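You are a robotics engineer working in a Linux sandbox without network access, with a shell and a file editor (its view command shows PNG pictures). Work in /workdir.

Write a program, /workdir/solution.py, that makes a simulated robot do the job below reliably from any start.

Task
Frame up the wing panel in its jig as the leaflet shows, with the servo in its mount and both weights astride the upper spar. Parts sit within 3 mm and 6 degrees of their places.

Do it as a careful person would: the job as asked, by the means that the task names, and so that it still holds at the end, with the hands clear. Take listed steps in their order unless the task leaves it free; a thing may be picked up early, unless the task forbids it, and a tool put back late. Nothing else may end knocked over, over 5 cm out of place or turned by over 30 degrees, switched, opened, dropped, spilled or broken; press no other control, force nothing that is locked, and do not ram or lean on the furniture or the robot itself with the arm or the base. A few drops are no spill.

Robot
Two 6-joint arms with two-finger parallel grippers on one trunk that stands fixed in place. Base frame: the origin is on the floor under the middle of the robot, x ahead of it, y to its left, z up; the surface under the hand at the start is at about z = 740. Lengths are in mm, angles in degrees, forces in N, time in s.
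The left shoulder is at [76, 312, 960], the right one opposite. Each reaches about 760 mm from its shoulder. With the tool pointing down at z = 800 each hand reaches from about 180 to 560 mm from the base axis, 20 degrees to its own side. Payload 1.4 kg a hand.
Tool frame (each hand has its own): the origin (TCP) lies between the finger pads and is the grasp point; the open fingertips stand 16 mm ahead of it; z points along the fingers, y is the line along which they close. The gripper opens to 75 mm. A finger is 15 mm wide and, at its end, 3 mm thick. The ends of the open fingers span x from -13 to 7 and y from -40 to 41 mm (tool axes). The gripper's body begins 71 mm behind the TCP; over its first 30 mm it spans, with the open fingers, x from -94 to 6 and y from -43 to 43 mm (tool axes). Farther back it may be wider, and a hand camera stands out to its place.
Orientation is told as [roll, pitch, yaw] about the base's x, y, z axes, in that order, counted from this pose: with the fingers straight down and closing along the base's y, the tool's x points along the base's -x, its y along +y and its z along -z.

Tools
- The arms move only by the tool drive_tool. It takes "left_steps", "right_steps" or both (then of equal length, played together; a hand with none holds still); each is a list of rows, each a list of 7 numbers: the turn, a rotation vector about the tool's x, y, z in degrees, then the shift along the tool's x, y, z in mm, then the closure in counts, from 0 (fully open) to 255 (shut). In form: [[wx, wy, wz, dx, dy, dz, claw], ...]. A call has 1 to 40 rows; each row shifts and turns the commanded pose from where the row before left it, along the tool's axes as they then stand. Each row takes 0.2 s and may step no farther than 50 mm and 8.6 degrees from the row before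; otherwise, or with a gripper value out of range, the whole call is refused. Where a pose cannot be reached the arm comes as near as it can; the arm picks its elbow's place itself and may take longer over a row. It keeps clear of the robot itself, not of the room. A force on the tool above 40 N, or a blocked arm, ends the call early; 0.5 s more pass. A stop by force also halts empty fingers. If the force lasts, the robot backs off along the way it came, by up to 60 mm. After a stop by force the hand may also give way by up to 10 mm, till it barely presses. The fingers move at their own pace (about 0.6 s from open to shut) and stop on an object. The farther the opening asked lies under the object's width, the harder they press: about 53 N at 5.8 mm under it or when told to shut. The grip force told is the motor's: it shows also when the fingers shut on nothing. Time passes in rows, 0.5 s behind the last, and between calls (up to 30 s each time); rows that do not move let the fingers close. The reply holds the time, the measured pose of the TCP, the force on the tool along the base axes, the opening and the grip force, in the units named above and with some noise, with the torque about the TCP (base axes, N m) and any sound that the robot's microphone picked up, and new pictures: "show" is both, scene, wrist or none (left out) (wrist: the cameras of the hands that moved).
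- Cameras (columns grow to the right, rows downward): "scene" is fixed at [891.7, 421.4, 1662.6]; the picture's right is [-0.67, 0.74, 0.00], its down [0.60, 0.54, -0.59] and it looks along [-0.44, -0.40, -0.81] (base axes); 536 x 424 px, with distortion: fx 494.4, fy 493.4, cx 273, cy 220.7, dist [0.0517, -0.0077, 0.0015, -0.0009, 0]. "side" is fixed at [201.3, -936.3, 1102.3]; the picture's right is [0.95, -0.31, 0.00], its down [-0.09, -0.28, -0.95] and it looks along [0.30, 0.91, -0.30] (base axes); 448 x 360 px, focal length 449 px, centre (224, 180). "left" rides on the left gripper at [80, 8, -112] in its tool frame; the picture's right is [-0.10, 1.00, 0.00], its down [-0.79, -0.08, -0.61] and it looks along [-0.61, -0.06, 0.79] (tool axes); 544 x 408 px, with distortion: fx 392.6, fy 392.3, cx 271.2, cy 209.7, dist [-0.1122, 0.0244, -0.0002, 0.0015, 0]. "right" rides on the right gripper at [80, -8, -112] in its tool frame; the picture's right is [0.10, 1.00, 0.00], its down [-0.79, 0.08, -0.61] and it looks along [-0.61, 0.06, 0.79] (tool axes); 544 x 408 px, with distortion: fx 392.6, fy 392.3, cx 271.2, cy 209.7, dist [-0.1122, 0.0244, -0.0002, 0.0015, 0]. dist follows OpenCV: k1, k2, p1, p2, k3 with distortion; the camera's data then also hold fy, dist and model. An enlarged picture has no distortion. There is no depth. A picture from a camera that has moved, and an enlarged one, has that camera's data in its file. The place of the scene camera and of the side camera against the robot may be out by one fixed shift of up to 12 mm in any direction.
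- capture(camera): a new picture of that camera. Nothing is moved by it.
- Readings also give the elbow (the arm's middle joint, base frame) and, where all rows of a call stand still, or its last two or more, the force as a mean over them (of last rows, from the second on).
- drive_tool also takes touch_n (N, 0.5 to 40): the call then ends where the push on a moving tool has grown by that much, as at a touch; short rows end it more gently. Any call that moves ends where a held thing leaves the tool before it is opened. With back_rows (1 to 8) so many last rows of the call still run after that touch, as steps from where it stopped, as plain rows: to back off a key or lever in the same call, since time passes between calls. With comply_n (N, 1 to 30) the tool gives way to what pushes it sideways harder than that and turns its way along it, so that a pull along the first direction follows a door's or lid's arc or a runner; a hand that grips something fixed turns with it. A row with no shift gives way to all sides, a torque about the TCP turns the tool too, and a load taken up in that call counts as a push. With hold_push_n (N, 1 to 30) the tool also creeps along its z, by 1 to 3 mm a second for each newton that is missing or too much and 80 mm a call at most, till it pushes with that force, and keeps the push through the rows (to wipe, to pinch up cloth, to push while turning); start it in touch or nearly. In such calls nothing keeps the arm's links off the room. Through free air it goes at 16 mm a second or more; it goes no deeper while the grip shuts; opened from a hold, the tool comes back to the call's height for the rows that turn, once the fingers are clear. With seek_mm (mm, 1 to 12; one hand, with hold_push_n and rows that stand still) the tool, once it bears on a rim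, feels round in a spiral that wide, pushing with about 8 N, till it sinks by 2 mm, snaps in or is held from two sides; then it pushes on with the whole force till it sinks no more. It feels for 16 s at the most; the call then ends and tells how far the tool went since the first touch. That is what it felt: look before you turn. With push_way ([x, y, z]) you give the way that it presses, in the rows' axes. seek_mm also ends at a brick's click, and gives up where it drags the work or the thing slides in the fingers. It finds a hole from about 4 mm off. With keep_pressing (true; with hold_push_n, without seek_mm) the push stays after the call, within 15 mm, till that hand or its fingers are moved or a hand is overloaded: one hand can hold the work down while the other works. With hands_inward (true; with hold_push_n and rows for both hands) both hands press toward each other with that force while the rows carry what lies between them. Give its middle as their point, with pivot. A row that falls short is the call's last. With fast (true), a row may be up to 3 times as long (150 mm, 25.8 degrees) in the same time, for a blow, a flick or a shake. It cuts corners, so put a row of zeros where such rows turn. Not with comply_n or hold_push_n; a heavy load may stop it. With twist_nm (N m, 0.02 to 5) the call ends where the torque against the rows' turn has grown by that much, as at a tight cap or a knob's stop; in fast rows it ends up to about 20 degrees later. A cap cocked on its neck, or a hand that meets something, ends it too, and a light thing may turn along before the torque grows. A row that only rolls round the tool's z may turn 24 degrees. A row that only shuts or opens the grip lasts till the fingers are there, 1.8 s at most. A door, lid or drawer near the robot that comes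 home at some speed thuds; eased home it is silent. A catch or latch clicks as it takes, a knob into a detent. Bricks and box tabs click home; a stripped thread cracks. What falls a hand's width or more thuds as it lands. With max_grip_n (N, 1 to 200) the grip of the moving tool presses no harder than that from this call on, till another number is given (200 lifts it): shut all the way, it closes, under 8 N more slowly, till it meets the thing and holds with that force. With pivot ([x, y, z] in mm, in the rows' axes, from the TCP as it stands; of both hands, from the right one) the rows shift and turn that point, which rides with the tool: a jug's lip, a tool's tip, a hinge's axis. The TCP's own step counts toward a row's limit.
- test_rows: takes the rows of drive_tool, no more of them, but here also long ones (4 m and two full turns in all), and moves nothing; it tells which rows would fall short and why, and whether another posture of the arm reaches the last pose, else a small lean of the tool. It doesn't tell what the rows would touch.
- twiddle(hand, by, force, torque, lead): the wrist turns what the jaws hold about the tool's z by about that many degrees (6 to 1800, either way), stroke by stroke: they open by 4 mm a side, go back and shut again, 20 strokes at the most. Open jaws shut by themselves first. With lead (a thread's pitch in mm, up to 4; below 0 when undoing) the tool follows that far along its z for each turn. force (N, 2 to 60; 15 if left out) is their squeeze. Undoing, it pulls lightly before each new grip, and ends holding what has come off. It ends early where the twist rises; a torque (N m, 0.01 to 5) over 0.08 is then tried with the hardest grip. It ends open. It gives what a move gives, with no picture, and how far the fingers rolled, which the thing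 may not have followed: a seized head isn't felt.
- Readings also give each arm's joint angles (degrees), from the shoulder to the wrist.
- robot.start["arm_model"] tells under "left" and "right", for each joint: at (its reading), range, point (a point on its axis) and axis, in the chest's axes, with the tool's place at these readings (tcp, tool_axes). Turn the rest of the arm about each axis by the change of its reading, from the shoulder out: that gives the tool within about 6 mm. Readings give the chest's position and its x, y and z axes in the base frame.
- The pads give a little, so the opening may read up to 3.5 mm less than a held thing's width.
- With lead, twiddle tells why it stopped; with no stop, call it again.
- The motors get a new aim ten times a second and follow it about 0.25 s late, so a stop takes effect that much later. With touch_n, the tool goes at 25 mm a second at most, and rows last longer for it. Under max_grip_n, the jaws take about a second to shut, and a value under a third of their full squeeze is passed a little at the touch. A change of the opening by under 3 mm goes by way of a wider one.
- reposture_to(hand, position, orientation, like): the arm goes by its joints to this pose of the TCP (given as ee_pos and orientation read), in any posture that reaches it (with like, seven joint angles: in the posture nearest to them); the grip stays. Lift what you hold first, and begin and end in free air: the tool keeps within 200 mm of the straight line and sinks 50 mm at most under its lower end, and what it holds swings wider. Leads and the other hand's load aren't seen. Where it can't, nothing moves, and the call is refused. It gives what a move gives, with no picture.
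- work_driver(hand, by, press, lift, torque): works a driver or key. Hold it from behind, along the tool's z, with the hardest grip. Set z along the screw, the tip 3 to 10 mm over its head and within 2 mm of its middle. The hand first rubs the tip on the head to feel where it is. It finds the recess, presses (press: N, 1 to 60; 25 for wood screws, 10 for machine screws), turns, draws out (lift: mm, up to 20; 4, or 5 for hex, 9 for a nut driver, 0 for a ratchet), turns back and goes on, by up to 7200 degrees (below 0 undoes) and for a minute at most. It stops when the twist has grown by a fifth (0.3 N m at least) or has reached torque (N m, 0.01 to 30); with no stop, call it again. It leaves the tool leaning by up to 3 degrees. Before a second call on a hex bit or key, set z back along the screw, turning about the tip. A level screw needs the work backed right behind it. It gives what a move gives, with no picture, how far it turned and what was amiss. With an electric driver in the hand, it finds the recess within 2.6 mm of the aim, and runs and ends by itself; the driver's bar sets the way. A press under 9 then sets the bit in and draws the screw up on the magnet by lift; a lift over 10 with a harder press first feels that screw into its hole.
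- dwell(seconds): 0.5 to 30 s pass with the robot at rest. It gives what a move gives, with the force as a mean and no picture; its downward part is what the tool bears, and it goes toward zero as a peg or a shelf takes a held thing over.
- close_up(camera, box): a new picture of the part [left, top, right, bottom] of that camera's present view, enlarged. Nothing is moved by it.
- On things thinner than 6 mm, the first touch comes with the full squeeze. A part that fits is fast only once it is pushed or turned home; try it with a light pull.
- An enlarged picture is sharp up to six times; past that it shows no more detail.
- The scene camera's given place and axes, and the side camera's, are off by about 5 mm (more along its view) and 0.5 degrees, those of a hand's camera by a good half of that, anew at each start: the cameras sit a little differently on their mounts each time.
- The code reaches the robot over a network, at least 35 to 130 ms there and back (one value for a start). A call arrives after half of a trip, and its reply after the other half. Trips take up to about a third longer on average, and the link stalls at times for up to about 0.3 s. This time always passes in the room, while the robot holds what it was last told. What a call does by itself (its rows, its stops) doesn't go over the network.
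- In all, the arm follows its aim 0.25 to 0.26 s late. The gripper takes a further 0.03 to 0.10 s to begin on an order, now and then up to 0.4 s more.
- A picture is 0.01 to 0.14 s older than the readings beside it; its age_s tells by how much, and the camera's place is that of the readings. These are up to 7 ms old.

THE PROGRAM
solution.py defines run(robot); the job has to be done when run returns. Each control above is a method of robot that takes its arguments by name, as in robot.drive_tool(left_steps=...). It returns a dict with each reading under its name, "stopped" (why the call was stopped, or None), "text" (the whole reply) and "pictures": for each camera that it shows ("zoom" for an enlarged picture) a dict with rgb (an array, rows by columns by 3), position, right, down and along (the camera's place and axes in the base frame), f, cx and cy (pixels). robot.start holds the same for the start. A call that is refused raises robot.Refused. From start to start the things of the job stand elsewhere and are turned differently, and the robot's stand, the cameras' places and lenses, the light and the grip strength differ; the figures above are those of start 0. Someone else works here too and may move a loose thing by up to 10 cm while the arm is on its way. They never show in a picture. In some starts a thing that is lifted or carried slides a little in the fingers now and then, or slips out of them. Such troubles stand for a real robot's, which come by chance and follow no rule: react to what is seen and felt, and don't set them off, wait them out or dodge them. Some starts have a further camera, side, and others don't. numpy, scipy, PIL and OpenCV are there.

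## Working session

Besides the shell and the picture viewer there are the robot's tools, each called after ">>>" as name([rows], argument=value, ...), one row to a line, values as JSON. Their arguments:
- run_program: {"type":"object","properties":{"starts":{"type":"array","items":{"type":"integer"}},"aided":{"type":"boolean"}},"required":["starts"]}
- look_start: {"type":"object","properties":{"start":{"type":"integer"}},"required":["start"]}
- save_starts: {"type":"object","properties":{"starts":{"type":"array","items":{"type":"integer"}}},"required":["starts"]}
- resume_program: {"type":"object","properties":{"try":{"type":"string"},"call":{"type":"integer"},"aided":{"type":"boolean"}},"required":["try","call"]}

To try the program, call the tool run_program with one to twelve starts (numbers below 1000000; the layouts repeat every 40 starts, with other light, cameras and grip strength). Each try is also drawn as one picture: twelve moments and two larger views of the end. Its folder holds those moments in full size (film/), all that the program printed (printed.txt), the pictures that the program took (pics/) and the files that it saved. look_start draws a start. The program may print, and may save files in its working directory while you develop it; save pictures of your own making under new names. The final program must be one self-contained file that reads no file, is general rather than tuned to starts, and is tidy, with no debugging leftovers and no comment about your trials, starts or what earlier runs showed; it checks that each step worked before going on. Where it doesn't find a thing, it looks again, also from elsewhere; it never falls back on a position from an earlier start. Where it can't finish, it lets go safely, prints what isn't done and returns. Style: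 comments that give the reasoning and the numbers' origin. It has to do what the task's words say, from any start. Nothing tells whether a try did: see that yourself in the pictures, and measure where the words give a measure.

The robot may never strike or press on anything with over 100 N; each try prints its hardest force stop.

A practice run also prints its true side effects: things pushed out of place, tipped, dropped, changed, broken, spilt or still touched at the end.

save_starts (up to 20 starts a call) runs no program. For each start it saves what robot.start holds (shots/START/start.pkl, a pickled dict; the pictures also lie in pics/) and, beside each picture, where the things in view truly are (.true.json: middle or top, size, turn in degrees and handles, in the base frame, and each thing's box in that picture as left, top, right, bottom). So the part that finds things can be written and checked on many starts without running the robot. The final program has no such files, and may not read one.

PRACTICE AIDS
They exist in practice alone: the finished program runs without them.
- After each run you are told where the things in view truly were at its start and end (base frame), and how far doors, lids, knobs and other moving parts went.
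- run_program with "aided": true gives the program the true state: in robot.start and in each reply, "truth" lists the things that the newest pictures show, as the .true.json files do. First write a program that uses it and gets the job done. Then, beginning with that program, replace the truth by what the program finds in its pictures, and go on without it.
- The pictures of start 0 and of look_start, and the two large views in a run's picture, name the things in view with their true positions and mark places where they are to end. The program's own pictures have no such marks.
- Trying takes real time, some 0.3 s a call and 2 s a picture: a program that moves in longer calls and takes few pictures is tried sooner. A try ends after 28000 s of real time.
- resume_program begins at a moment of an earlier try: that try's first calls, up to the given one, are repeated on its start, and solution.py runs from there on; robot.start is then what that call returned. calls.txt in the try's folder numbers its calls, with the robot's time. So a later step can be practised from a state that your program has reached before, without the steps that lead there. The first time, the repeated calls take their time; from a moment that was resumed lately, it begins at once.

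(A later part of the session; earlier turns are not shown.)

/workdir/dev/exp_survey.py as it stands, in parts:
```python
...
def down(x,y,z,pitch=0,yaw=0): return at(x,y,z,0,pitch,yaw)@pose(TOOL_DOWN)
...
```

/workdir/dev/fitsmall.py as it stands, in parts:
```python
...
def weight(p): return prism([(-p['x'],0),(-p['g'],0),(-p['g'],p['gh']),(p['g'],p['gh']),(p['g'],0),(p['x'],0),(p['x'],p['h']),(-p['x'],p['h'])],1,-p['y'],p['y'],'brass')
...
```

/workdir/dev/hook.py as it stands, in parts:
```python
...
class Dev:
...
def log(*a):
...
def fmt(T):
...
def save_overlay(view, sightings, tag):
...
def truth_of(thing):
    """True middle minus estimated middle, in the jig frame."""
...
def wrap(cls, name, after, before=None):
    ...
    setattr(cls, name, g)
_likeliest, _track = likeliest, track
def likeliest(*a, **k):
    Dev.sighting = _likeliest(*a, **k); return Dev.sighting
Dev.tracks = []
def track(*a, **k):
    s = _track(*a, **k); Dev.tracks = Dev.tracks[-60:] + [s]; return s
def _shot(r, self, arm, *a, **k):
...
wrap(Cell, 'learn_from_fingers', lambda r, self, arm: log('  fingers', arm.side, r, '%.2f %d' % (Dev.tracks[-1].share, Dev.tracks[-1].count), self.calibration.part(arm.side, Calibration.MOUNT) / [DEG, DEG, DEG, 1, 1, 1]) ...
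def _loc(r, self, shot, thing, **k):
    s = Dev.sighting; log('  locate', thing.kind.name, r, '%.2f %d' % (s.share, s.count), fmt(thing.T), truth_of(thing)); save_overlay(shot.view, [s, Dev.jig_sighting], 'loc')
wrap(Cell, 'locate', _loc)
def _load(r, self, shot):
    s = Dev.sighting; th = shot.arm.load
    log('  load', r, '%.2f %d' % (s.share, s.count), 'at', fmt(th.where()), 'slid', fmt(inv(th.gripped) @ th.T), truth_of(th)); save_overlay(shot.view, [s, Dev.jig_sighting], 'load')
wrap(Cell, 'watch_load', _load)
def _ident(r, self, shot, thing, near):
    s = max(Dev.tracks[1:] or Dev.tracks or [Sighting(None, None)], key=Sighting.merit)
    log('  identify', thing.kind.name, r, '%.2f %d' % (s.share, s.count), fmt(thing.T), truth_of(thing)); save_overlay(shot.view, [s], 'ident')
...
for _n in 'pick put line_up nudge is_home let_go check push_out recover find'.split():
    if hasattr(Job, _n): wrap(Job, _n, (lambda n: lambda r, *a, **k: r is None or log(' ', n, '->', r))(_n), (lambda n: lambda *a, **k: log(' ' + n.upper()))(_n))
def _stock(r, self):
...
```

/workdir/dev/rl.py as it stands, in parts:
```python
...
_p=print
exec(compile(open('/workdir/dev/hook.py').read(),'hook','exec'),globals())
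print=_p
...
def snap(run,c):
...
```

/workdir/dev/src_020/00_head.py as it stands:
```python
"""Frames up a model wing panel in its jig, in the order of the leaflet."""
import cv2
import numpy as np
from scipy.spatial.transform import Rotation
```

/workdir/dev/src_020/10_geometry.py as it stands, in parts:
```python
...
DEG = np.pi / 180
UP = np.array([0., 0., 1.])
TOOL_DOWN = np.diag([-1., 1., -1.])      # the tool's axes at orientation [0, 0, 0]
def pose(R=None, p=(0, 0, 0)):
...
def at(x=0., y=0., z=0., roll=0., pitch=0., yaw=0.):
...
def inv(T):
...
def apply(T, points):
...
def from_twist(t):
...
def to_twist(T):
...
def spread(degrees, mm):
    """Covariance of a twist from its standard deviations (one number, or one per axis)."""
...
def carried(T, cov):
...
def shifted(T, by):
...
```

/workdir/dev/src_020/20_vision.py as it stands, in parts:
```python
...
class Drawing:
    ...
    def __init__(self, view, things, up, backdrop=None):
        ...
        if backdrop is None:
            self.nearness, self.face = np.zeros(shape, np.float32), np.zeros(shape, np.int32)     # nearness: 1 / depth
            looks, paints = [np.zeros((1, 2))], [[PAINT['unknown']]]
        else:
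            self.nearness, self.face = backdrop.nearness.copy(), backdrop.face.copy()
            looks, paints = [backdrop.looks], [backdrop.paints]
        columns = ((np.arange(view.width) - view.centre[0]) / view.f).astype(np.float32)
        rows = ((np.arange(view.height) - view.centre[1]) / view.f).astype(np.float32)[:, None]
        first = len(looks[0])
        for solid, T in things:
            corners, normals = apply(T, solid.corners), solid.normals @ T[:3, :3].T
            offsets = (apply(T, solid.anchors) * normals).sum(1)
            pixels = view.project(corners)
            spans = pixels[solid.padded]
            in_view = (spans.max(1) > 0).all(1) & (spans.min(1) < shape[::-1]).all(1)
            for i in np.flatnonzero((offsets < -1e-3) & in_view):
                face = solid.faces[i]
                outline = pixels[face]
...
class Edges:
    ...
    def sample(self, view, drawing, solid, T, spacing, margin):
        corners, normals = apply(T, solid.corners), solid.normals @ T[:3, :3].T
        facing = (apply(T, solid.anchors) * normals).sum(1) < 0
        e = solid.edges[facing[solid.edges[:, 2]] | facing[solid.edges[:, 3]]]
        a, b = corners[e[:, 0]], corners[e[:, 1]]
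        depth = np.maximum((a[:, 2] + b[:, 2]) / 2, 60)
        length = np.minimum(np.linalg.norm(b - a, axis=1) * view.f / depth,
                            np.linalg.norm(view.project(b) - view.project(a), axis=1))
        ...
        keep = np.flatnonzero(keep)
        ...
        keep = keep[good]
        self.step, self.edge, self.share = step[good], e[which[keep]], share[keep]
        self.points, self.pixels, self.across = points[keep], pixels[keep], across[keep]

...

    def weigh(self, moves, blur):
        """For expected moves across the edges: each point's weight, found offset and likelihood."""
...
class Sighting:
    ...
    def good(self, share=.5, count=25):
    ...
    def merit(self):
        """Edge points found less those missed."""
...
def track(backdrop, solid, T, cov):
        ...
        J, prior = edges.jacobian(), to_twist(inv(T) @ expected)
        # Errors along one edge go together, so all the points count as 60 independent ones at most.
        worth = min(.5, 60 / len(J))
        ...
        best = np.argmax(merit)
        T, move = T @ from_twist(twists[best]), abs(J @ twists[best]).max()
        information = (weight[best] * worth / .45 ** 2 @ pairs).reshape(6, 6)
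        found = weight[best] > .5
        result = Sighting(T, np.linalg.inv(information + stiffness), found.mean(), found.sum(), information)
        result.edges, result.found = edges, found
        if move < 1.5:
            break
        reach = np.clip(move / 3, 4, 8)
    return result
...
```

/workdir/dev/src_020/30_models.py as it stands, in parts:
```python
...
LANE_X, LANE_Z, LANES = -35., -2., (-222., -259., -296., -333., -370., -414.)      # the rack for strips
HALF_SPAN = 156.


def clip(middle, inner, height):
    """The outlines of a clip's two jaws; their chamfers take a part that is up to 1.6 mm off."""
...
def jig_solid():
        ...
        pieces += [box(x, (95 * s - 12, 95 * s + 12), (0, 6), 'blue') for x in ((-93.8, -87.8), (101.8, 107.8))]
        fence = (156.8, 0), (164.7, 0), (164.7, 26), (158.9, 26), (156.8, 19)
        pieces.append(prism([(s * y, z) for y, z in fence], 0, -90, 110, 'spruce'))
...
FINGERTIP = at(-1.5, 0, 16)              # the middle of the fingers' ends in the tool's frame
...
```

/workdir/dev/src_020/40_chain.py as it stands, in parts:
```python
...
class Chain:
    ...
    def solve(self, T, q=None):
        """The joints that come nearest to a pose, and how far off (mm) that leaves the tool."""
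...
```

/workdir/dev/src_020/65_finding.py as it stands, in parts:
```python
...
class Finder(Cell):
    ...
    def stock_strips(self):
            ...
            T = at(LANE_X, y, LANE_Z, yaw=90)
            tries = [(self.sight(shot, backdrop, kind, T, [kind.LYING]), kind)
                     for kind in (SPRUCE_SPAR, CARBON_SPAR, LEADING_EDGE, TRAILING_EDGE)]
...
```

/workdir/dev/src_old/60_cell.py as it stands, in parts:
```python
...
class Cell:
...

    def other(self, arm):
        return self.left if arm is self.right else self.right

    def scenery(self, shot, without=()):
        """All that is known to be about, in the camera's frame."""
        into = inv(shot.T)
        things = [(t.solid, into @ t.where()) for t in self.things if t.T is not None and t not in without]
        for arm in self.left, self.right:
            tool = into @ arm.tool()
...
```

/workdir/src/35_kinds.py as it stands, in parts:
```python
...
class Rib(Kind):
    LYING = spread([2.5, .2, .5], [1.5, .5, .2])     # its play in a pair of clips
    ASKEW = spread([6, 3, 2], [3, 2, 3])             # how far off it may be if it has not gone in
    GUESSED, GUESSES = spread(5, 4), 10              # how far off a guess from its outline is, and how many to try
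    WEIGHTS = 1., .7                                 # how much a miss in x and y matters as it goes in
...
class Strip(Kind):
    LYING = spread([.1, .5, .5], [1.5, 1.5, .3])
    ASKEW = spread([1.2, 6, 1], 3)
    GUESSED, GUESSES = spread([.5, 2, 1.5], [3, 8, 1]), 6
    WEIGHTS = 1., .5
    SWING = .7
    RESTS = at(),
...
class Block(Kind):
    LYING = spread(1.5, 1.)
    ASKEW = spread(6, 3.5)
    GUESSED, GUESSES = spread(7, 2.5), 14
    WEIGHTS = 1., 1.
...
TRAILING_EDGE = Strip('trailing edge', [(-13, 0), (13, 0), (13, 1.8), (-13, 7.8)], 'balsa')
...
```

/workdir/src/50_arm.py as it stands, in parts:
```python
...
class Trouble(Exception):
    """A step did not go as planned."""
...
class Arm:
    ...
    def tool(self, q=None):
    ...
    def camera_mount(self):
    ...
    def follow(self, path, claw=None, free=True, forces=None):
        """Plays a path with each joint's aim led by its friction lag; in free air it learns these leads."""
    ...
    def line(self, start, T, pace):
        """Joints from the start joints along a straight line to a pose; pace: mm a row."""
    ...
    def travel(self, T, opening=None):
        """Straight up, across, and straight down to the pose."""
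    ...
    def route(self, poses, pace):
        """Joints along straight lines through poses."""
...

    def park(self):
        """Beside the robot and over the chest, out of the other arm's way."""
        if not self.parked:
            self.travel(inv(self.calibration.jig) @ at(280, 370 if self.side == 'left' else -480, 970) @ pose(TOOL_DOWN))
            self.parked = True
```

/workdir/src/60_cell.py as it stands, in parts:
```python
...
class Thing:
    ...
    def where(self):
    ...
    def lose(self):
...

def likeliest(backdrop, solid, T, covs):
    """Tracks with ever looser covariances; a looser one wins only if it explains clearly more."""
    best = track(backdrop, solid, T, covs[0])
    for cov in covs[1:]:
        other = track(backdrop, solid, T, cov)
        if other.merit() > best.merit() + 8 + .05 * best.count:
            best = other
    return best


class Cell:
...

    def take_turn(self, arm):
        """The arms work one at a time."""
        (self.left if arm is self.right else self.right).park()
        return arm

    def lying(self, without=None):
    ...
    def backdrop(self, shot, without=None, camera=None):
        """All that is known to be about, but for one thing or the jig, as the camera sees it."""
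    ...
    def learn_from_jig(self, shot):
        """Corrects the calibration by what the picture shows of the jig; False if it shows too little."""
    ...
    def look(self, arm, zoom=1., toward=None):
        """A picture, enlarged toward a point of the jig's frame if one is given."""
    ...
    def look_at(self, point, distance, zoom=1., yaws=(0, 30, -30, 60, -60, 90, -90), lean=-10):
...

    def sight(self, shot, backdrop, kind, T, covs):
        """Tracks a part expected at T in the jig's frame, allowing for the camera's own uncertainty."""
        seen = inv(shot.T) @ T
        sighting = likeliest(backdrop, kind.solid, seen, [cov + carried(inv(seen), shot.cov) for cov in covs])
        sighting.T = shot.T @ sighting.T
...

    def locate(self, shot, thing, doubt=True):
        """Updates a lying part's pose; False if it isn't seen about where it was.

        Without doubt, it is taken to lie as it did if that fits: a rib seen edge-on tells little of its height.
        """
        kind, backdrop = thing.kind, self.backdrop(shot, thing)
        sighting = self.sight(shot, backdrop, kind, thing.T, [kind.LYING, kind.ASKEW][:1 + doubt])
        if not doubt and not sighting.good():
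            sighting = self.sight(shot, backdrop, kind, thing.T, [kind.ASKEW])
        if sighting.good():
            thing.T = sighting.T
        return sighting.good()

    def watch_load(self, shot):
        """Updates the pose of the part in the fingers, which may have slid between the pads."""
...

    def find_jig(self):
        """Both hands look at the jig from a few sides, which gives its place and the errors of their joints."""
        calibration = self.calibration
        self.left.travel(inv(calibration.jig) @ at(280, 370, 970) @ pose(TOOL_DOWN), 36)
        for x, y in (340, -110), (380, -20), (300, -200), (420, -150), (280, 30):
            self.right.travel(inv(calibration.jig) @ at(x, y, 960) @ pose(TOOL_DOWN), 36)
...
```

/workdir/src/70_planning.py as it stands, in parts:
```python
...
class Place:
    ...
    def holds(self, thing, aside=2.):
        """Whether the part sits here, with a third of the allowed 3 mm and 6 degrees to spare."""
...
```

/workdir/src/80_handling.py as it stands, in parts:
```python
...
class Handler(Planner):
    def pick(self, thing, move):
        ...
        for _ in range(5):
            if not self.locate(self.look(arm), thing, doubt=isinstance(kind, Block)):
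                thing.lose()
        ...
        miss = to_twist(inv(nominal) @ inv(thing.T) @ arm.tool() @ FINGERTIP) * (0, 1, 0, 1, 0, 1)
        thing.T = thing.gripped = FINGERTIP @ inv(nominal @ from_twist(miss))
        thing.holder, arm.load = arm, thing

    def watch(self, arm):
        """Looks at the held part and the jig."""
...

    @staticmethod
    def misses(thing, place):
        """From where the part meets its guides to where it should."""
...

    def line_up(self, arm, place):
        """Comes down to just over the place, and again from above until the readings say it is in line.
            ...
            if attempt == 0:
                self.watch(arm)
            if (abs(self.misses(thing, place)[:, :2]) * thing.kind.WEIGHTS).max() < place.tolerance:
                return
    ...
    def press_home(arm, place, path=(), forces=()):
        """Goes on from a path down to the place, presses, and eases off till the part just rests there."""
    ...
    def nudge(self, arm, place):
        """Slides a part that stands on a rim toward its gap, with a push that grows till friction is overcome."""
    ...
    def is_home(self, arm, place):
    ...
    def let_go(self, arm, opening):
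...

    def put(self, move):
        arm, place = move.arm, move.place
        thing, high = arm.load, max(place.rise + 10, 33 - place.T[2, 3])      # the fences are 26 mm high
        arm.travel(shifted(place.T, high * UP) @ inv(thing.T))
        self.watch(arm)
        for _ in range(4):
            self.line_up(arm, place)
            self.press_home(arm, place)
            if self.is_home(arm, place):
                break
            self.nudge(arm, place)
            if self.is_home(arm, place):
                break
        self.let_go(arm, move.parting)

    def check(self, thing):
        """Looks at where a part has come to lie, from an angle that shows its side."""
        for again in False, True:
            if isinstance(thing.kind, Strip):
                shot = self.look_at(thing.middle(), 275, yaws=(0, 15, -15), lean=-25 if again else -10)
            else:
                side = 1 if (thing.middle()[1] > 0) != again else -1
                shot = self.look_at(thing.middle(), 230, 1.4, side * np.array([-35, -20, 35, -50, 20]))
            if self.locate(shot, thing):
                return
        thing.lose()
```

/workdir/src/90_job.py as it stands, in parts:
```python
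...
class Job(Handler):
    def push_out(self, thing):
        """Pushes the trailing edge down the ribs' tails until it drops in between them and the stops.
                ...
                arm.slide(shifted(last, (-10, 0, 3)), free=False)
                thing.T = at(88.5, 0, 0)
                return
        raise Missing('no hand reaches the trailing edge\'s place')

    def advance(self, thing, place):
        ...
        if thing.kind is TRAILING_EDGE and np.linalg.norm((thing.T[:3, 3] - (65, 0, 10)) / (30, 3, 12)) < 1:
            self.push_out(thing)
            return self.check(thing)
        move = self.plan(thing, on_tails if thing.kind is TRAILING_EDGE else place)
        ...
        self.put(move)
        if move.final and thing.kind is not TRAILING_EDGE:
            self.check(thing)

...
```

View /workdir/pics/m.png

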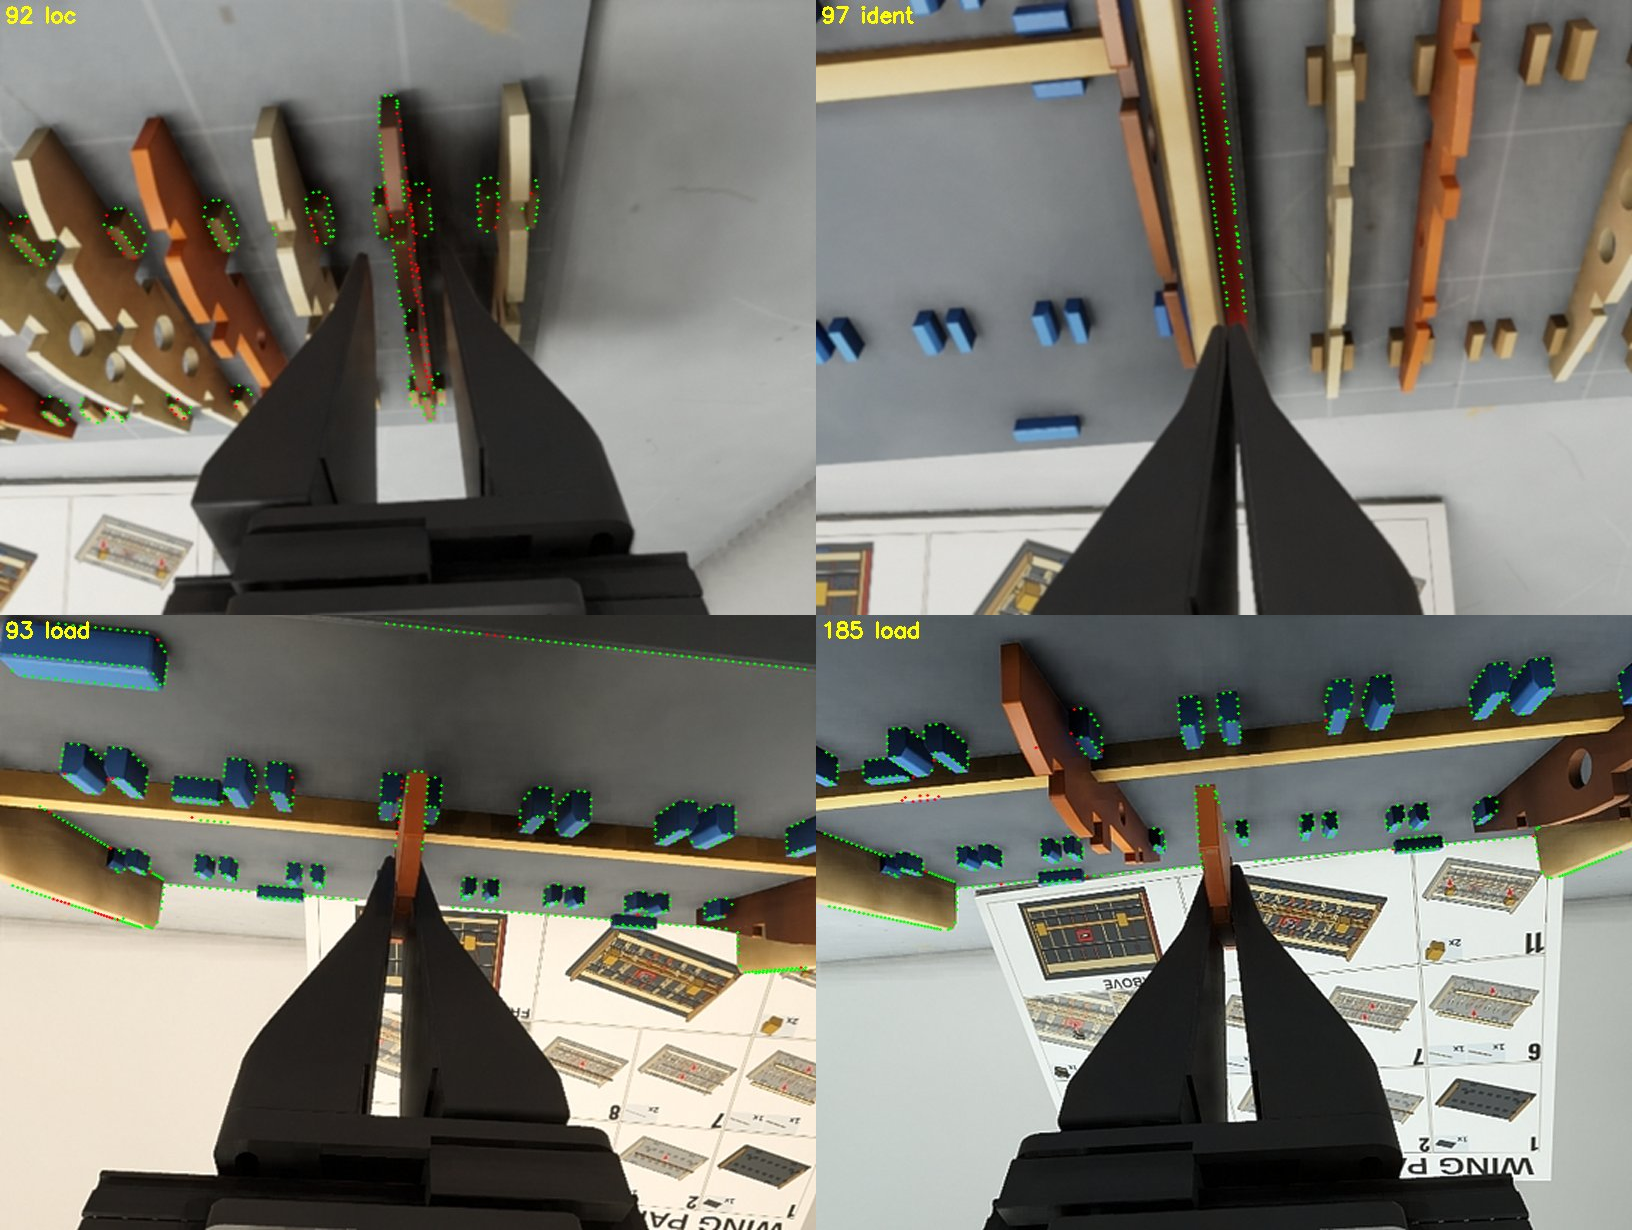

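```bash
cd /workdir && python3 - <<'E'
p='src/20_vision.py'; s=open(p).read()
s=s.replace("""        first = len(looks[0])
        for solid, T in things:""","""        first = self.first = len(looks[0])      # faces from this number on are not the backdrop's
        for solid, T in things:""")
s=s.replace("""        self.step, self.edge, self.share = step[good], e[which[keep]], share[keep]
""","""        own = [(drawing.face[side] >= drawing.first) * 1. for side in sides[::2]]
        self.step, self.edge, self.outward = step[good], which[keep], (own[0] - own[1])[good]
""")
s=s.replace('''    def weigh(self, moves, blur):''','''    def noise(self, found):
        """Covariance (pixels) of the found offsets.

        Errors along one edge go together, bright faces bleed into dark ones, and the model may be a
        little too thick or thin.  Without the last two, a thin part's width would pass for its distance.
        """
        edge, darkward = self.edge[found], np.sign(self.step[found, 1])
        thicker = self.outward[found] * self.view.f / self.points[found, 2]
        return (.45 ** 2 * np.eye(len(edge)) + .2 ** 2 * (edge == edge[:, None])
                + .25 ** 2 * np.outer(darkward, darkward) + .08 ** 2 * np.outer(thicker, thicker))

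    def weigh(self, moves, blur):''')
s=s.replace('''        T, move = T @ from_twist(twists[best]), abs(J @ twists[best]).max()
        information = (weight[best] * worth / .45 ** 2 @ pairs).reshape(6, 6)
        found = weight[best] > .5
''','''        found = weight[best] > .5
        trust = np.linalg.solve(edges.noise(found), J[found]).T
        information = trust @ J[found]
        twist = np.linalg.solve(information + stiffness, trust @ offset[best, found] + stiffness @ prior)
        T, move = T @ from_twist(twist), abs(J @ twist).max()
''')
s=s.replace("# Errors along one edge go together, so all the points count as 60 independent ones at most.","# While it searches, all the points together count as 60 independent ones at most.")
open(p,'w').write(s)
E
cat > /tmp/t1.py <<'E'
exec(open('/workdir/dev/rl.py').read())
import time
for run,c,name in (('021_start8',58,'spruce'),('021_start10',66,'spruce'),('021_start8',24,'spruce'),('020',46,'brown'),('020',43,'brown'),('021_start8',92,'brown')):
    job,shot=snap(run,c); t=time.time(); job.learn_from_jig(shot); t1=time.time()-t
    th=min([t for t in job.things if t.kind.name.startswith(name)],key=lambda t:np.linalg.norm(t.T[:2,3]-shot.arm.tool()[:2,3]))
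    T0=th.T
    if c>50 and name=='spruce': T0=at(-25,0,0)
    for cov in (th.kind.LYING,th.kind.ASKEW):
        s=job.sight(shot,job.backdrop(shot,th),th.kind,T0,[cov]); th.T=s.T
        print(run,c,'%.2f %d'%(s.share,s.count),fmt(s.T),truth_of(th),np.sqrt(np.diag(s.cov))/[DEG,DEG,DEG,1,1,1],'%.2f'%t1)
E
python3 /tmp/t1.py; python3 - <<'E'
import pickle,numpy as np
for n in range(20):
    s=pickle.load(open(f'/workdir/shots/{n}/start.pkl','rb'))
    print(n,np.round(s['pictures']['scene']['position']), 'side' in s['pictures'], end=' | ')
E
```

```text
021_start8 58 1.00 249 (-24.9 -0.6 -0.3|-0.0 -0.2 0.1) TRUE [-25.  -1.   4.] yaw 90.0 tilt 0 off [-0.08 -0.4   0.27] [0.1  0.48 0.07 0.2  0.27 0.24] 0.08
021_start8 58 1.00 249 (-24.4 -0.8 -0.6|0.1 -2.9 0.1) TRUE [-25.  -1.   4.] yaw 90.0 tilt 0 off [-0.39 -0.18  0.61] [0.53 1.69 0.34 0.32 0.93 0.38] 0.08
021_start10 66 0.95 236 (-24.8 -0.1 -0.3|-0.0 -0.3 0.1) TRUE [-25.   0.   4.] yaw 90.0 tilt 0 off [-0.13  0.1   0.33] [0.1  0.48 0.07 0.2  0.28 0.24] 0.08
021_start10 66 0.95 236 (-24.2 -0.2 -0.7|0.0 -4.0 0.2) TRUE [-25.   0.   4.] yaw 90.0 tilt 0 off [-0.51  0.21  0.72] [0.54 1.71 0.35 0.32 0.95 0.37] 0.08
021_start8 24 1.00 208 (-35.1 -221.6 -1.6|0.0 -2.1 89.9) TRUE [ -35. -222.    2.] yaw 0.0 tilt 0 off [ 0.06 -0.24 -0.38] [0.11 0.41 0.02 0.07 1.51 0.34] 0.04
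021_start8 24 1.00 208 (-35.1 -221.6 -0.7|0.1 -3.6 89.9) TRUE [ -35. -222.    2.] yaw 0.0 tilt 0 off [ 0.05 -0.19 -1.28] [0.53 0.73 0.05 0.16 3.   1.81] 0.04
020 46 0.57 58 (35.2 256.5 -14.5|-0.5 -0.2 -0.1) TRUE [ 35. 257.   0.] yaw -90.0 tilt 0 off [-0.19  0.34  0.71] [0.29 0.13 0.05 0.24 0.1  0.2 ] 0.07
020 46 0.64 65 (35.4 255.9 -14.5|-1.7 -0.2 -0.3) TRUE [ 35. 257.   0.] yaw -90.0 tilt 0 off [-0.34  0.65  0.74] [0.31 0.17 0.05 0.38 0.1  0.32] 0.07
020 43 0.72 73 (35.0 256.5 -14.2|-0.7 -0.1 -0.2) TRUE [ 35. 257.   0.] yaw -90.0 tilt 0 off [0.06 0.36 0.39] [0.27 0.13 0.05 0.22 0.09 0.21] 0.07
020 43 0.70 71 (35.5 256.4 -14.8|-0.8 -0.4 -0.2) TRUE [ 35. 257.   0.] yaw -90.0 tilt 0 off [-0.46  0.42  0.97] [0.28 0.2  0.05 0.39 0.1  0.37] 0.07
021_start8 92 0.48 50 (35.0 397.1 -14.1|-0.0 -0.0 0.1) TRUE [ 35. 397.   0.] yaw -90.0 tilt 0 off [ 0.04 -0.09  0.3 ] [0.3  0.13 0.06 0.26 0.11 0.2 ] 0.04
021_start8 92 0.51 49 (37.3 396.8 -16.0|0.1 -0.9 0.2) TRUE [ 35. 397.   0.] yaw -90.0 tilt 0 off [-2.09  0.24  2.22] [0.32 0.27 0.07 0.95 0.15 0.69] 0.04
0 [ 892.  421. 1663.] True | 1 [ 185. -923. 1562.] True | 2 [  -93. -1176.  2191.] True | 3 [  179. -1157.  1776.] True | 4 [ 199. -928. 1890.] True | 5 [ 253. -861. 1705.] True | 6 [ -60. -894. 1411.] True | 7 [ 159. -808. 1476.] True | 8 [ 761. -661. 2009.] True | 9 [ 906. -527. 1595.] True | 10 [ 853. -640. 1539.] True | 11 [ -58. -776. 1395.] True | 12 [  18.  365. 1725.] True | 13 [ 755. -675. 1488.] True | 14 [ -206. -1052.  2128.] True | 15 [ 631. -844. 1470.] True | 16 [  95.  464. 1718.] True | 17 [ 148.  418. 1728.] True | 18 [  561. -1150.  1558.] True | 19 [ 674. -682. 1541.] True | 
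```

```bash
cd /workdir && python3 - <<'E'
p='src/20_vision.py'; s=open(p).read()
a=s.index("    def noise(self, found):"); b=s.index("    def weigh(self")
s=s[:a]+'''    def noise(self, found):
        """Covariance (pixels) of the found offsets.

        Errors along one edge go together, most of all where a corner is rounded between two faces.
        Bright faces bleed into dark ones, and the model may be a little too thick or thin: without
        these two, a thin part's width would pass for its distance.
        """
        edge, outward, darkward = self.edge[found], self.outward[found], np.sign(self.step[found, 1])
        per_mm = self.view.f / self.points[found, 2]
        along_edge = np.hypot(.2, np.where(outward == 0, .25, .06) * per_mm)
        return (.45 ** 2 * np.eye(len(edge)) + np.outer(along_edge, along_edge) * (edge == edge[:, None])
                + .25 ** 2 * np.outer(darkward, darkward) + .08 ** 2 * np.outer(outward * per_mm, outward * per_mm))

'''+s[b:]
open(p,'w').write(s)

p='src/50_arm.py'; s=open(p).read()
a=s.index("    def park(self):")
s=s[:a]+'''    def park(self):
        """Out of the other arm's way, with the camera looking between the open fingers at the jig from the side."""
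        if not self.parked:
            x, y = 290, 430 if self.side == 'left' else -470
            ahead, aside = apply(self.calibration.jig, (0, 50, 0))[:2] - (x, y)
            yaw = np.degrees(np.arctan2(aside, ahead))
            self.travel(inv(self.calibration.jig) @ at(x, y, 940, 0, -28, yaw) @ pose(TOOL_DOWN), 75)
            self.parked = True


'''
open(p,'w').write(s)

p='src/60_cell.py'; s=open(p).read()
s=s.replace('''    def take_turn(self, arm):
        """The arms work one at a time."""
        (self.left if arm is self.right else self.right).park()
        return arm
''','''    def other(self, arm):
        return self.left if arm is self.right else self.right

    def take_turn(self, arm):
        """The arms work one at a time, and the idle one looks on."""
        self.other(arm).park()
        return arm
''')
a=s.index("    def watch_load(self"); b=s.index("    def find_jig")
s=s[:a]+'''    def look_on(self, arm, thing):
        """The idle hand's picture of a part, enlarged as far as leaves a margin round it."""
        onlooker = self.other(arm)
        eye, middle = (onlooker.tool() @ onlooker.camera_mount())[:3, 3], thing.middle()
        sideways = np.cross(UP, middle - eye) / np.linalg.norm((middle - eye)[:2])
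        width = np.ptp(apply(thing.where(), thing.kind.corners) @ sideways)
        return self.look(onlooker, np.clip(1.38 * np.linalg.norm(middle - eye) / max(width + 110, 190), 1.5, 5), middle)

    def sight_load(self, shot, thing, covs, told):
        """Fits the held part; covs and told (what to keep of the correction) are twists about the fingertips."""
        T, tips = thing.where(), thing.holder.tool() @ FINGERTIP
        sighting = likeliest(self.backdrop(shot, thing), thing.kind.solid, inv(shot.T) @ T,
                             [carried(inv(T) @ tips, cov) for cov in covs])
        if sighting.good(.5, 15):
            slip = to_twist(inv(tips) @ shot.T @ sighting.T @ inv(T) @ tips) * told
            thing.T = FINGERTIP @ from_twist(slip) @ inv(FINGERTIP) @ thing.T
        return sighting.good(.5, 15)

    def watch_load(self, arm, from_side=True):
        """Updates the pose of the hand and of the part in it.

        The hand's own camera looks along the pads, so it tells how the part lies across them.
        How the part has slid between them shows only from the side.
        """
        thing, across = arm.load, np.array([1, 0, 1, 0, 1, 0])
        seen = self.sight_load(self.look(arm), thing, [spread([.4, 2, .4], [1.5, .4, 1.5])], across)
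        if from_side:
            slides = [spread([.1, degrees, .1], [mm, .15, mm]) for degrees, mm in ((1.5, 1.2), (8, 5))]
            seen |= self.sight_load(self.look_on(arm, thing), thing, slides, 1 - across)
            if not seen:
                raise Trouble(f'the {thing.kind.name} is not seen in the fingers')

'''+s[b:]
s=s.replace('''    def locate(self, shot, thing, doubt=True):
        """Updates a lying part's pose; False if it isn't seen about where it was.

        Without doubt, it is taken to lie as it did if that fits: a rib seen edge-on tells little of its height.
        """
        kind, backdrop = thing.kind, self.backdrop(shot, thing)
        sighting = self.sight(shot, backdrop, kind, thing.T, [kind.LYING, kind.ASKEW][:1 + doubt])
        if not doubt and not sighting.good():
            sighting = self.sight(shot, backdrop, kind, thing.T, [kind.ASKEW])
        if sighting.good():
            thing.T = sighting.T
        return sighting.good()
''','''    def locate(self, shot, thing, share=.5):
        """Updates a lying part's pose; False if it isn't seen about where it was."""
        kind, backdrop = thing.kind, self.backdrop(shot, thing)
        sighting = self.sight(shot, backdrop, kind, thing.T, [kind.LYING])
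        # A rib seen edge-on tells little of its height, so it is taken to stand as it did if that fits.
        if isinstance(kind, Block) or not sighting.good(share):
            sighting = likelier(sighting, self.sight(shot, backdrop, kind, thing.T, [kind.ASKEW]))
        if sighting.good(share):
            thing.T = sighting.T
        return sighting.good(share)

    def locate_at(self, shot, thing, place):
        """Likewise for a part that should be in a place, but may have stayed on its guides."""
        kind, backdrop = thing.kind, self.backdrop(shot, thing)
        sighting = likelier(self.sight(shot, backdrop, kind, place.T, [kind.SEATED]),
                            self.sight(shot, backdrop, kind, thing.T, [kind.ASKEW]))
        if sighting.good(.6, 40):
            thing.T = sighting.T
        return sighting.good(.6, 40)
''')
s=s.replace('''def likeliest(backdrop, solid, T, covs):
    """Tracks with ever looser covariances; a looser one wins only if it explains clearly more."""
    best = track(backdrop, solid, T, covs[0])
    for cov in covs[1:]:
        other = track(backdrop, solid, T, cov)
        if other.merit() > best.merit() + 8 + .05 * best.count:
            best = other
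    return best
''','''def likelier(plain, other):
    """Of two sightings the plainer one, unless the other explains clearly more."""
    return other if other.merit() > plain.merit() + 8 + .05 * plain.count else plain
''')
s=s.replace('''    def sight(self, shot, backdrop, kind, T, covs):''','''    def sight(self, shot, backdrop, kind, T, cov):''')
s=s.replace("sighting = likeliest(backdrop, kind.solid, seen, [cov + carried(inv(seen), shot.cov) for cov in covs])","sighting = track(backdrop, kind.solid, seen, cov + carried(inv(seen), shot.cov))")
s=s.replace("[kind.LYING])","kind.LYING)").replace("[kind.ASKEW])","kind.ASKEW)").replace("[kind.SEATED])","kind.SEATED)")
s=s.replace('''        sighting = likeliest(self.backdrop(shot, thing), thing.kind.solid, inv(shot.T) @ T,
                             [carried(inv(T) @ tips, cov) for cov in covs])
''','''        backdrop = self.backdrop(shot, thing)
        sighting = reduce(likelier, [track(backdrop, thing.kind.solid, inv(shot.T) @ T, carried(inv(T) @ tips, cov))
                                     for cov in covs])
''')
s=s.replace("        self.left.travel(inv(calibration.jig) @ at(280, 370, 970) @ pose(TOOL_DOWN), 36)\n","        self.left.park()\n")
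open(p,'w').write(s)

p='src/00_head.py'; s=open(p).read()
s=s.replace("import cv2\n","from functools import reduce\n\nimport cv2\n")
open(p,'w').write(s)
p='src/65_finding.py'; s=open(p).read()
s=s.replace("[kind.LYING])","kind.LYING)")
open(p,'w').write(s)

p='src/35_kinds.py'; s=open(p).read()
s=s.replace("    LYING = spread([2.5, .2, .5], [1.5, .5, .2])     # its play in a pair of clips\n","    LYING = spread([2.5, .2, .5], [1.5, .5, .2])     # its play in a pair of clips\n    SEATED = spread([2, .1, .3], [.5, .3, .15])      # and over the lower spar\n")
s=s.replace("    LYING = spread([.1, .5, .5], [1.5, 1.5, .3])\n","    LYING = spread([.1, .5, .5], [1.5, 1.5, .3])\n    SEATED = spread([.05, .5, .15], [.5, .6, .2])\n")
s=s.replace("    LYING = spread(1.5, 1.)\n","    LYING = spread(1.5, 1.)\n    SEATED = spread([.7, .7, 2], [.7, 1.2, .3])\n")
s=s.replace("    WEIGHTS = 1., .5\n","    WEIGHTS = 1., .8\n")
open(p,'w').write(s)

p='src/80_handling.py'; s=open(p).read()
s=s.replace("if not self.locate(self.look(arm), thing, doubt=isinstance(kind, Block)):","if not self.locate(self.look(arm), thing, .35):      # a brown rib's shady side hardly shows")
s=s.replace("thing.T = thing.gripped = FINGERTIP","thing.T = FINGERTIP")
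a=s.index("    def watch(self, arm):"); b=s.index("    @staticmethod\n    def misses")
s=s[:a]+s[b:]
a=s.index("    def line_up("); b=s.index("    @staticmethod\n    def press_home")
s=s[:a]+'''    def line_up(self, arm, place, height):
        """Comes down to a height over the place, and again from above until the readings say it is in line.

        Friction then holds each joint as it will on the rest of the way down.
        """
        thing = arm.load
        for attempt in range(4):
            over = shifted(place.T @ inv(thing.T), height * UP)
            arm.follow(arm.route([shifted(over, max(arm.tool()[2, 3] - over[2, 3] - 3, 6) * UP), over], 2))
            if attempt == 0:
                self.watch_load(arm, from_side=False)
            if (abs(self.misses(thing, place)[:, :2]) * thing.kind.WEIGHTS).max() < place.tolerance:
                return

'''+s[b:]
s=s.replace("        self.watch(arm)\n        return place.holds(arm.load, 3)","        self.watch_load(arm)\n        return place.holds(arm.load, 3)")
a=s.index("    def put(self")
s=s[:a]+'''    def put(self, move):
        arm, place, thing = move.arm, move.place, move.arm.load
        over_fences = FENCE_TOP + 3 - place.T[2, 3]
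        arm.travel(shifted(place.T, max(place.rise + 10, over_fences + 8) * UP) @ inv(thing.T))
        self.watch_load(arm)
        if isinstance(thing.kind, Strip) and over_fences > place.rise + 3 and move.final:
            self.line_up(arm, place, over_fences)
        for _ in range(4):
            self.line_up(arm, place, place.rise)
            self.press_home(arm, place)
            if self.is_home(arm, place):
                break
            self.nudge(arm, place)
            if self.is_home(arm, place):
                break
        self.let_go(arm, move.parting)

    def check(self, arm, thing, place):
        """Lifts the hand and looks at where the part has come to lie: from the side, else from closer by."""
        arm.follow(arm.route([shifted(arm.tool(), 15 * UP), shifted(arm.tool(), 30 * UP)], 4))
        if self.locate_at(self.look_on(arm, thing), thing, place) and place.holds(thing):
            return
        for again in False, True:
            if isinstance(thing.kind, Strip):
                shot = self.look_at(thing.middle(), 275, yaws=(0, 15, -15), lean=-25 if again else -10)
            else:
                side = 1 if (thing.middle()[1] > 0) != again else -1
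                shot = self.look_at(thing.middle(), 230, 1.4, side * np.array([35, 20, -35, 50, -20]))
            if self.locate_at(shot, thing, place):
                return
        thing.lose()

'''
open(p,'w').write(s)
p='src/30_models.py'; s=open(p).read()
s=s.replace("HALF_SPAN = 156.\n","HALF_SPAN, FENCE_TOP = 156., 26.\n").replace("fence = (156.8, 0), (164.7, 0), (164.7, 26), (158.9, 26), (156.8, 19)","fence = (156.8, 0), (164.7, 0), (164.7, FENCE_TOP), (158.9, FENCE_TOP), (156.8, 19)")
open(p,'w').write(s)
p='src/90_job.py'; s=open(p).read()
s=s.replace("""        if move.final and thing.kind is not TRAILING_EDGE:
            self.check(thing)""","""        if thing.kind is not TRAILING_EDGE:
            self.check(move.arm, thing, move.place)""")
s=s.replace("            self.push_out(thing)\n            return self.check(thing)","            return self.check(self.push_out(thing), thing, place)")
s=s.replace("                thing.T = at(88.5, 0, 0)\n                return\n","                thing.T = at(88.5, 0, 0)\n                return arm\n")
open(p,'w').write(s)

p='dev/hook.py'; s=open(p).read()
s=s.replace("""_likeliest, _track = likeliest, track
def likeliest(*a, **k):
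    Dev.sighting = _likeliest(*a, **k); return Dev.sighting
""","""_likelier, _track = likelier, track
def likelier(a, b):
    Dev.sighting = _likelier(a, b); Dev.alt = '[%.0f|%.0f]' % (a.merit(), b.merit()); return Dev.sighting
""")
s=s.replace("s = _track(*a, **k); Dev.tracks","s = Dev.sighting = _track(*a, **k); Dev.alt = ''; Dev.tracks")
s=s.replace("def _loc(r, self, shot, thing, **k):","def _loc(r, self, shot, thing, *a, **k):").replace("log('  locate', thing.kind.name, r, '%.2f %d' % (s.share, s.count),","log('  locate', shot.arm.side[0], thing.kind.name, r, '%.2f %d' % (s.share, s.count), Dev.alt,")
s=s.replace("wrap(Cell, 'locate', _loc)","wrap(Cell, 'locate', _loc); wrap(Cell, 'locate_at', _loc)")
a=s.index("def _load("); b=s.index("def _ident")
s=s[:a]+'''def _load(r, self, shot, th, *a):
    s = Dev.sighting; t = to_twist(inv(FINGERTIP) @ th.T @ inv(Dev.held) @ FINGERTIP) / [DEG, DEG, DEG, 1, 1, 1]
    log('  load', 'own' if shot.arm is th.holder else 'side', r, '%.2f %d' % (s.share, s.count), Dev.alt, fmt(th.where()), 'slid', t[[0, 2, 4]] if shot.arm is th.holder else t[[1, 3, 5]], truth_of(th)); save_overlay(shot.view, [s, Dev.jig_sighting], 'load')
wrap(Cell, 'sight_load', _load, lambda self, shot, th, *a: setattr(Dev, 'held', th.T))
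'''+s[b:]
s=s.replace("lambda r, *a, **k: r is None or log(' ', n, '->', r)","lambda r, *a, **k: isinstance(r, (bool, np.bool_)) and log(' ', n, '->', r)")
open(p,'w').write(s)
E
python3 /tmp/t1.py 2>&1 | tail -3; sed -i 's/\[cov\])/cov)/' /tmp/t1.py; python3 /tmp/t1.py | cut -c1-150; cat dev/tplan.py dev/dv.py
```

```text
    return _nx.concatenate(arrs, 0, dtype=dtype, casting=casting)
           ~~~~~~~~~~~~~~~^^^^^^^^^^^^^^^^^^^^^^^^^^^^^^^^^^^^^^^
ValueError: all the input arrays must have same number of dimensions, but the array at index 0 has 2 dimension(s) and the array at index 1 has 3 dimension(s)
021_start8 58 0.99 247 (-24.9 -0.6 -0.2|-0.0 -0.1 0.0) TRUE [-25.  -1.   4.] yaw 90.0 tilt 0 off [-0.12 -0.4   0.22] [0.1  0.49 0.07 0.21 0.28 0.24] 0
021_start8 58 0.99 247 (-24.5 -0.8 -0.6|0.1 -2.5 0.1) TRUE [-25.  -1.   4.] yaw 90.0 tilt 0 off [-0.37 -0.22  0.56] [0.53 2.45 0.34 0.36 0.93 0.39] 0.
021_start10 66 0.95 236 (-24.8 -0.1 -0.3|-0.0 -0.1 0.1) TRUE [-25.   0.   4.] yaw 90.0 tilt 0 off [-0.19  0.09  0.26] [0.1  0.49 0.07 0.21 0.28 0.24] 
021_start10 66 0.95 236 (-24.3 -0.3 -0.7|0.1 -3.4 0.2) TRUE [-25.   0.   4.] yaw 90.0 tilt 0 off [-0.49  0.31  0.67] [0.55 2.46 0.35 0.36 0.95 0.38] 0
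021_start8 24 0.99 207 (-35.0 -221.5 -1.6|0.0 -1.8 89.9) TRUE [ -35. -222.    2.] yaw 0.0 tilt 0 off [ 0.05 -0.39 -0.36] [0.12 0.42 0.02 0.08 1.52 0.3
021_start8 24 0.99 206 (-35.1 -221.3 -1.5|0.3 -3.3 89.9) TRUE [ -35. -222.    2.] yaw 0.0 tilt 0 off [ 0.03 -0.43 -0.49] [0.48 0.85 0.04 0.17 3.01 1.9
020 46 0.56 56 (35.2 256.7 -14.4|-0.3 -0.2 -0.0) TRUE [ 35. 257.   0.] yaw -90.0 tilt 0 off [-0.11  0.21  0.57] [0.34 0.14 0.06 0.25 0.12 0.22] 0.06
020 46 0.61 61 (36.0 256.2 -15.1|-1.0 -0.5 -0.2) TRUE [ 35. 257.   0.] yaw -90.0 tilt 0 off [-0.86  0.57  1.32] [0.34 0.24 0.06 0.49 0.11 0.45] 0.06
020 43 0.73 72 (35.0 256.5 -14.1|-0.7 -0.1 -0.2) TRUE [ 35. 257.   0.] yaw -90.0 tilt 0 off [0.04 0.34 0.32] [0.31 0.15 0.06 0.23 0.1  0.22] 0.07
020 43 0.70 69 (35.6 256.4 -14.8|-0.9 -0.4 -0.2) TRUE [ 35. 257.   0.] yaw -90.0 tilt 0 off [-0.54  0.43  1.02] [0.33 0.25 0.06 0.46 0.11 0.47] 0.07
021_start8 92 0.50 51 (35.0 397.1 -14.1|0.1 -0.1 0.2) TRUE [ 35. 397.   0.] yaw -90.0 tilt 0 off [ 0.04 -0.1   0.34] [0.35 0.14 0.07 0.27 0.13 0.23] 0
021_start8 92 0.49 50 (35.8 397.1 -14.9|0.2 -0.5 0.2) TRUE [ 35. 397.   0.] yaw -90.0 tilt 0 off [-0.66 -0.04  1.07] [0.36 0.23 0.08 0.48 0.14 0.42] 0
import sys; sys.path.insert(0,'/workdir/dev')
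from dv import *
order=[BALSA_RIB,ORANGE_RIB,BROWN_RIB,BALSA_RIB,BALSA_RIB,ORANGE_RIB,BALSA_RIB,BROWN_RIB,BALSA_RIB]
def world(x,y):
    j=Job(Fake(0)); j.calibration.jig=at(x,y,766); j.calibration.state[:]=0
    j.things=[Thing(k,at(35,yy,-14)) for k,yy in zip(order,RACK_SLOTS)]+[Thing(k,at(-35,yy,-2,yaw=90)) for k,yy in zip((SPRUCE_SPAR,CARBON_SPAR,SPRUCE_SPAR,CARBON_SPAR,LEADING_EDGE,TRAILING_EDGE),LANES)]
    j.things+=[Thing(MOUNT,at(-180,90,-14,yaw=50)),Thing(SERVO,at(-200,-100,-20,pitch=-90,yaw=10)),Thing(WEIGHT,at(-185,265,-14,yaw=30)),Thing(WEIGHT,at(-26,491,-26,yaw=100))]
    return j
def describe(m):
    t=m.grasp.tool@FINGERTIP; R=(m.place.T@m.grasp.tool)[:3,:3]@TOOL_DOWN; e=Rotation.from_matrix(R).as_euler('xyz',degrees=True)
    return '%s(%.0f,%.0f,%.1f)p%.0f y%.0f c%.1f%s'%(m.arm.side[0].upper(),*t[:3,3],e[1],e[2],m.cost,'' if m.final else '>%.0f'%m.place.T[1,3])
if __name__=='__main__':
  for x,y in eval(sys.argv[1]):
    j=world(x,y); t0=time.time(); out=[]
    for name,kind,place in STEPS:
        th=min([t for t in j.things if t.kind is kind and not t.placed],key=lambda t:np.linalg.norm(t.T[:3,3]-place.T[:3,3])); o=[]
        for k in range(3):
            try: m=j.plan(th,Place(at(54,0,rib_height(41)),6,.7) if kind is TRAILING_EDGE else place)
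            except Trouble as e: o.append('FAIL'); break
            o.append(describe(m)); th.T=m.place.T
            if m.final: break
        th.T=place.T; th.placed=True; out.append(name.replace(' rib in slot','')[:9]+':'+' '.join(o))
    print((x,y),round(time.time()-t0),'s',' | '.join(out))
import numpy as np, cv2, pickle, glob, json, time, os, sys
np.set_printoptions(precision=2,suppress=True,linewidth=170)
for f in sorted(glob.glob('/workdir/src/*.py')): exec(compile(open(f).read(),f,'exec'),globals())
def overlay(view,edges_list,scale=2):
    im=cv2.resize(view.rgb.astype(np.uint8),None,fx=scale,fy=scale,interpolation=cv2.INTER_CUBIC)[...,::-1].copy()
    for s in edges_list:
        if not hasattr(s,'edges'): continue
        e=s.edges; P=view.project(e.points)
        for p,f in zip(P,s.found):
            cv2.circle(im,tuple(np.round(((p+.5)*scale-.5)*8).astype(int)),8,(0,255,0) if f else (0,0,255),-1,cv2.LINE_AA,3)
    return im
def sheet(ims,cols,out='/workdir/pics/m.png',scale=1):
    if scale!=1: ims=[cv2.resize(i,None,fx=scale,fy=scale,interpolation=cv2.INTER_AREA) for i in ims]
    h=max(i.shape[0] for i in ims);w=max(i.shape[1] for i in ims)
    W=np.zeros((h*((len(ims)+cols-1)//cols),w*cols,3),np.uint8)
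    for k,i in enumerate(ims): W[h*(k//cols):h*(k//cols)+i.shape[0],w*(k%cols):w*(k%cols)+i.shape[1]]=i
    cv2.imwrite(out,W)
class Fake:
    def __init__(s,n): s.start=pickle.load(open(f'/workdir/shots/{n}/start.pkl','rb'))
```

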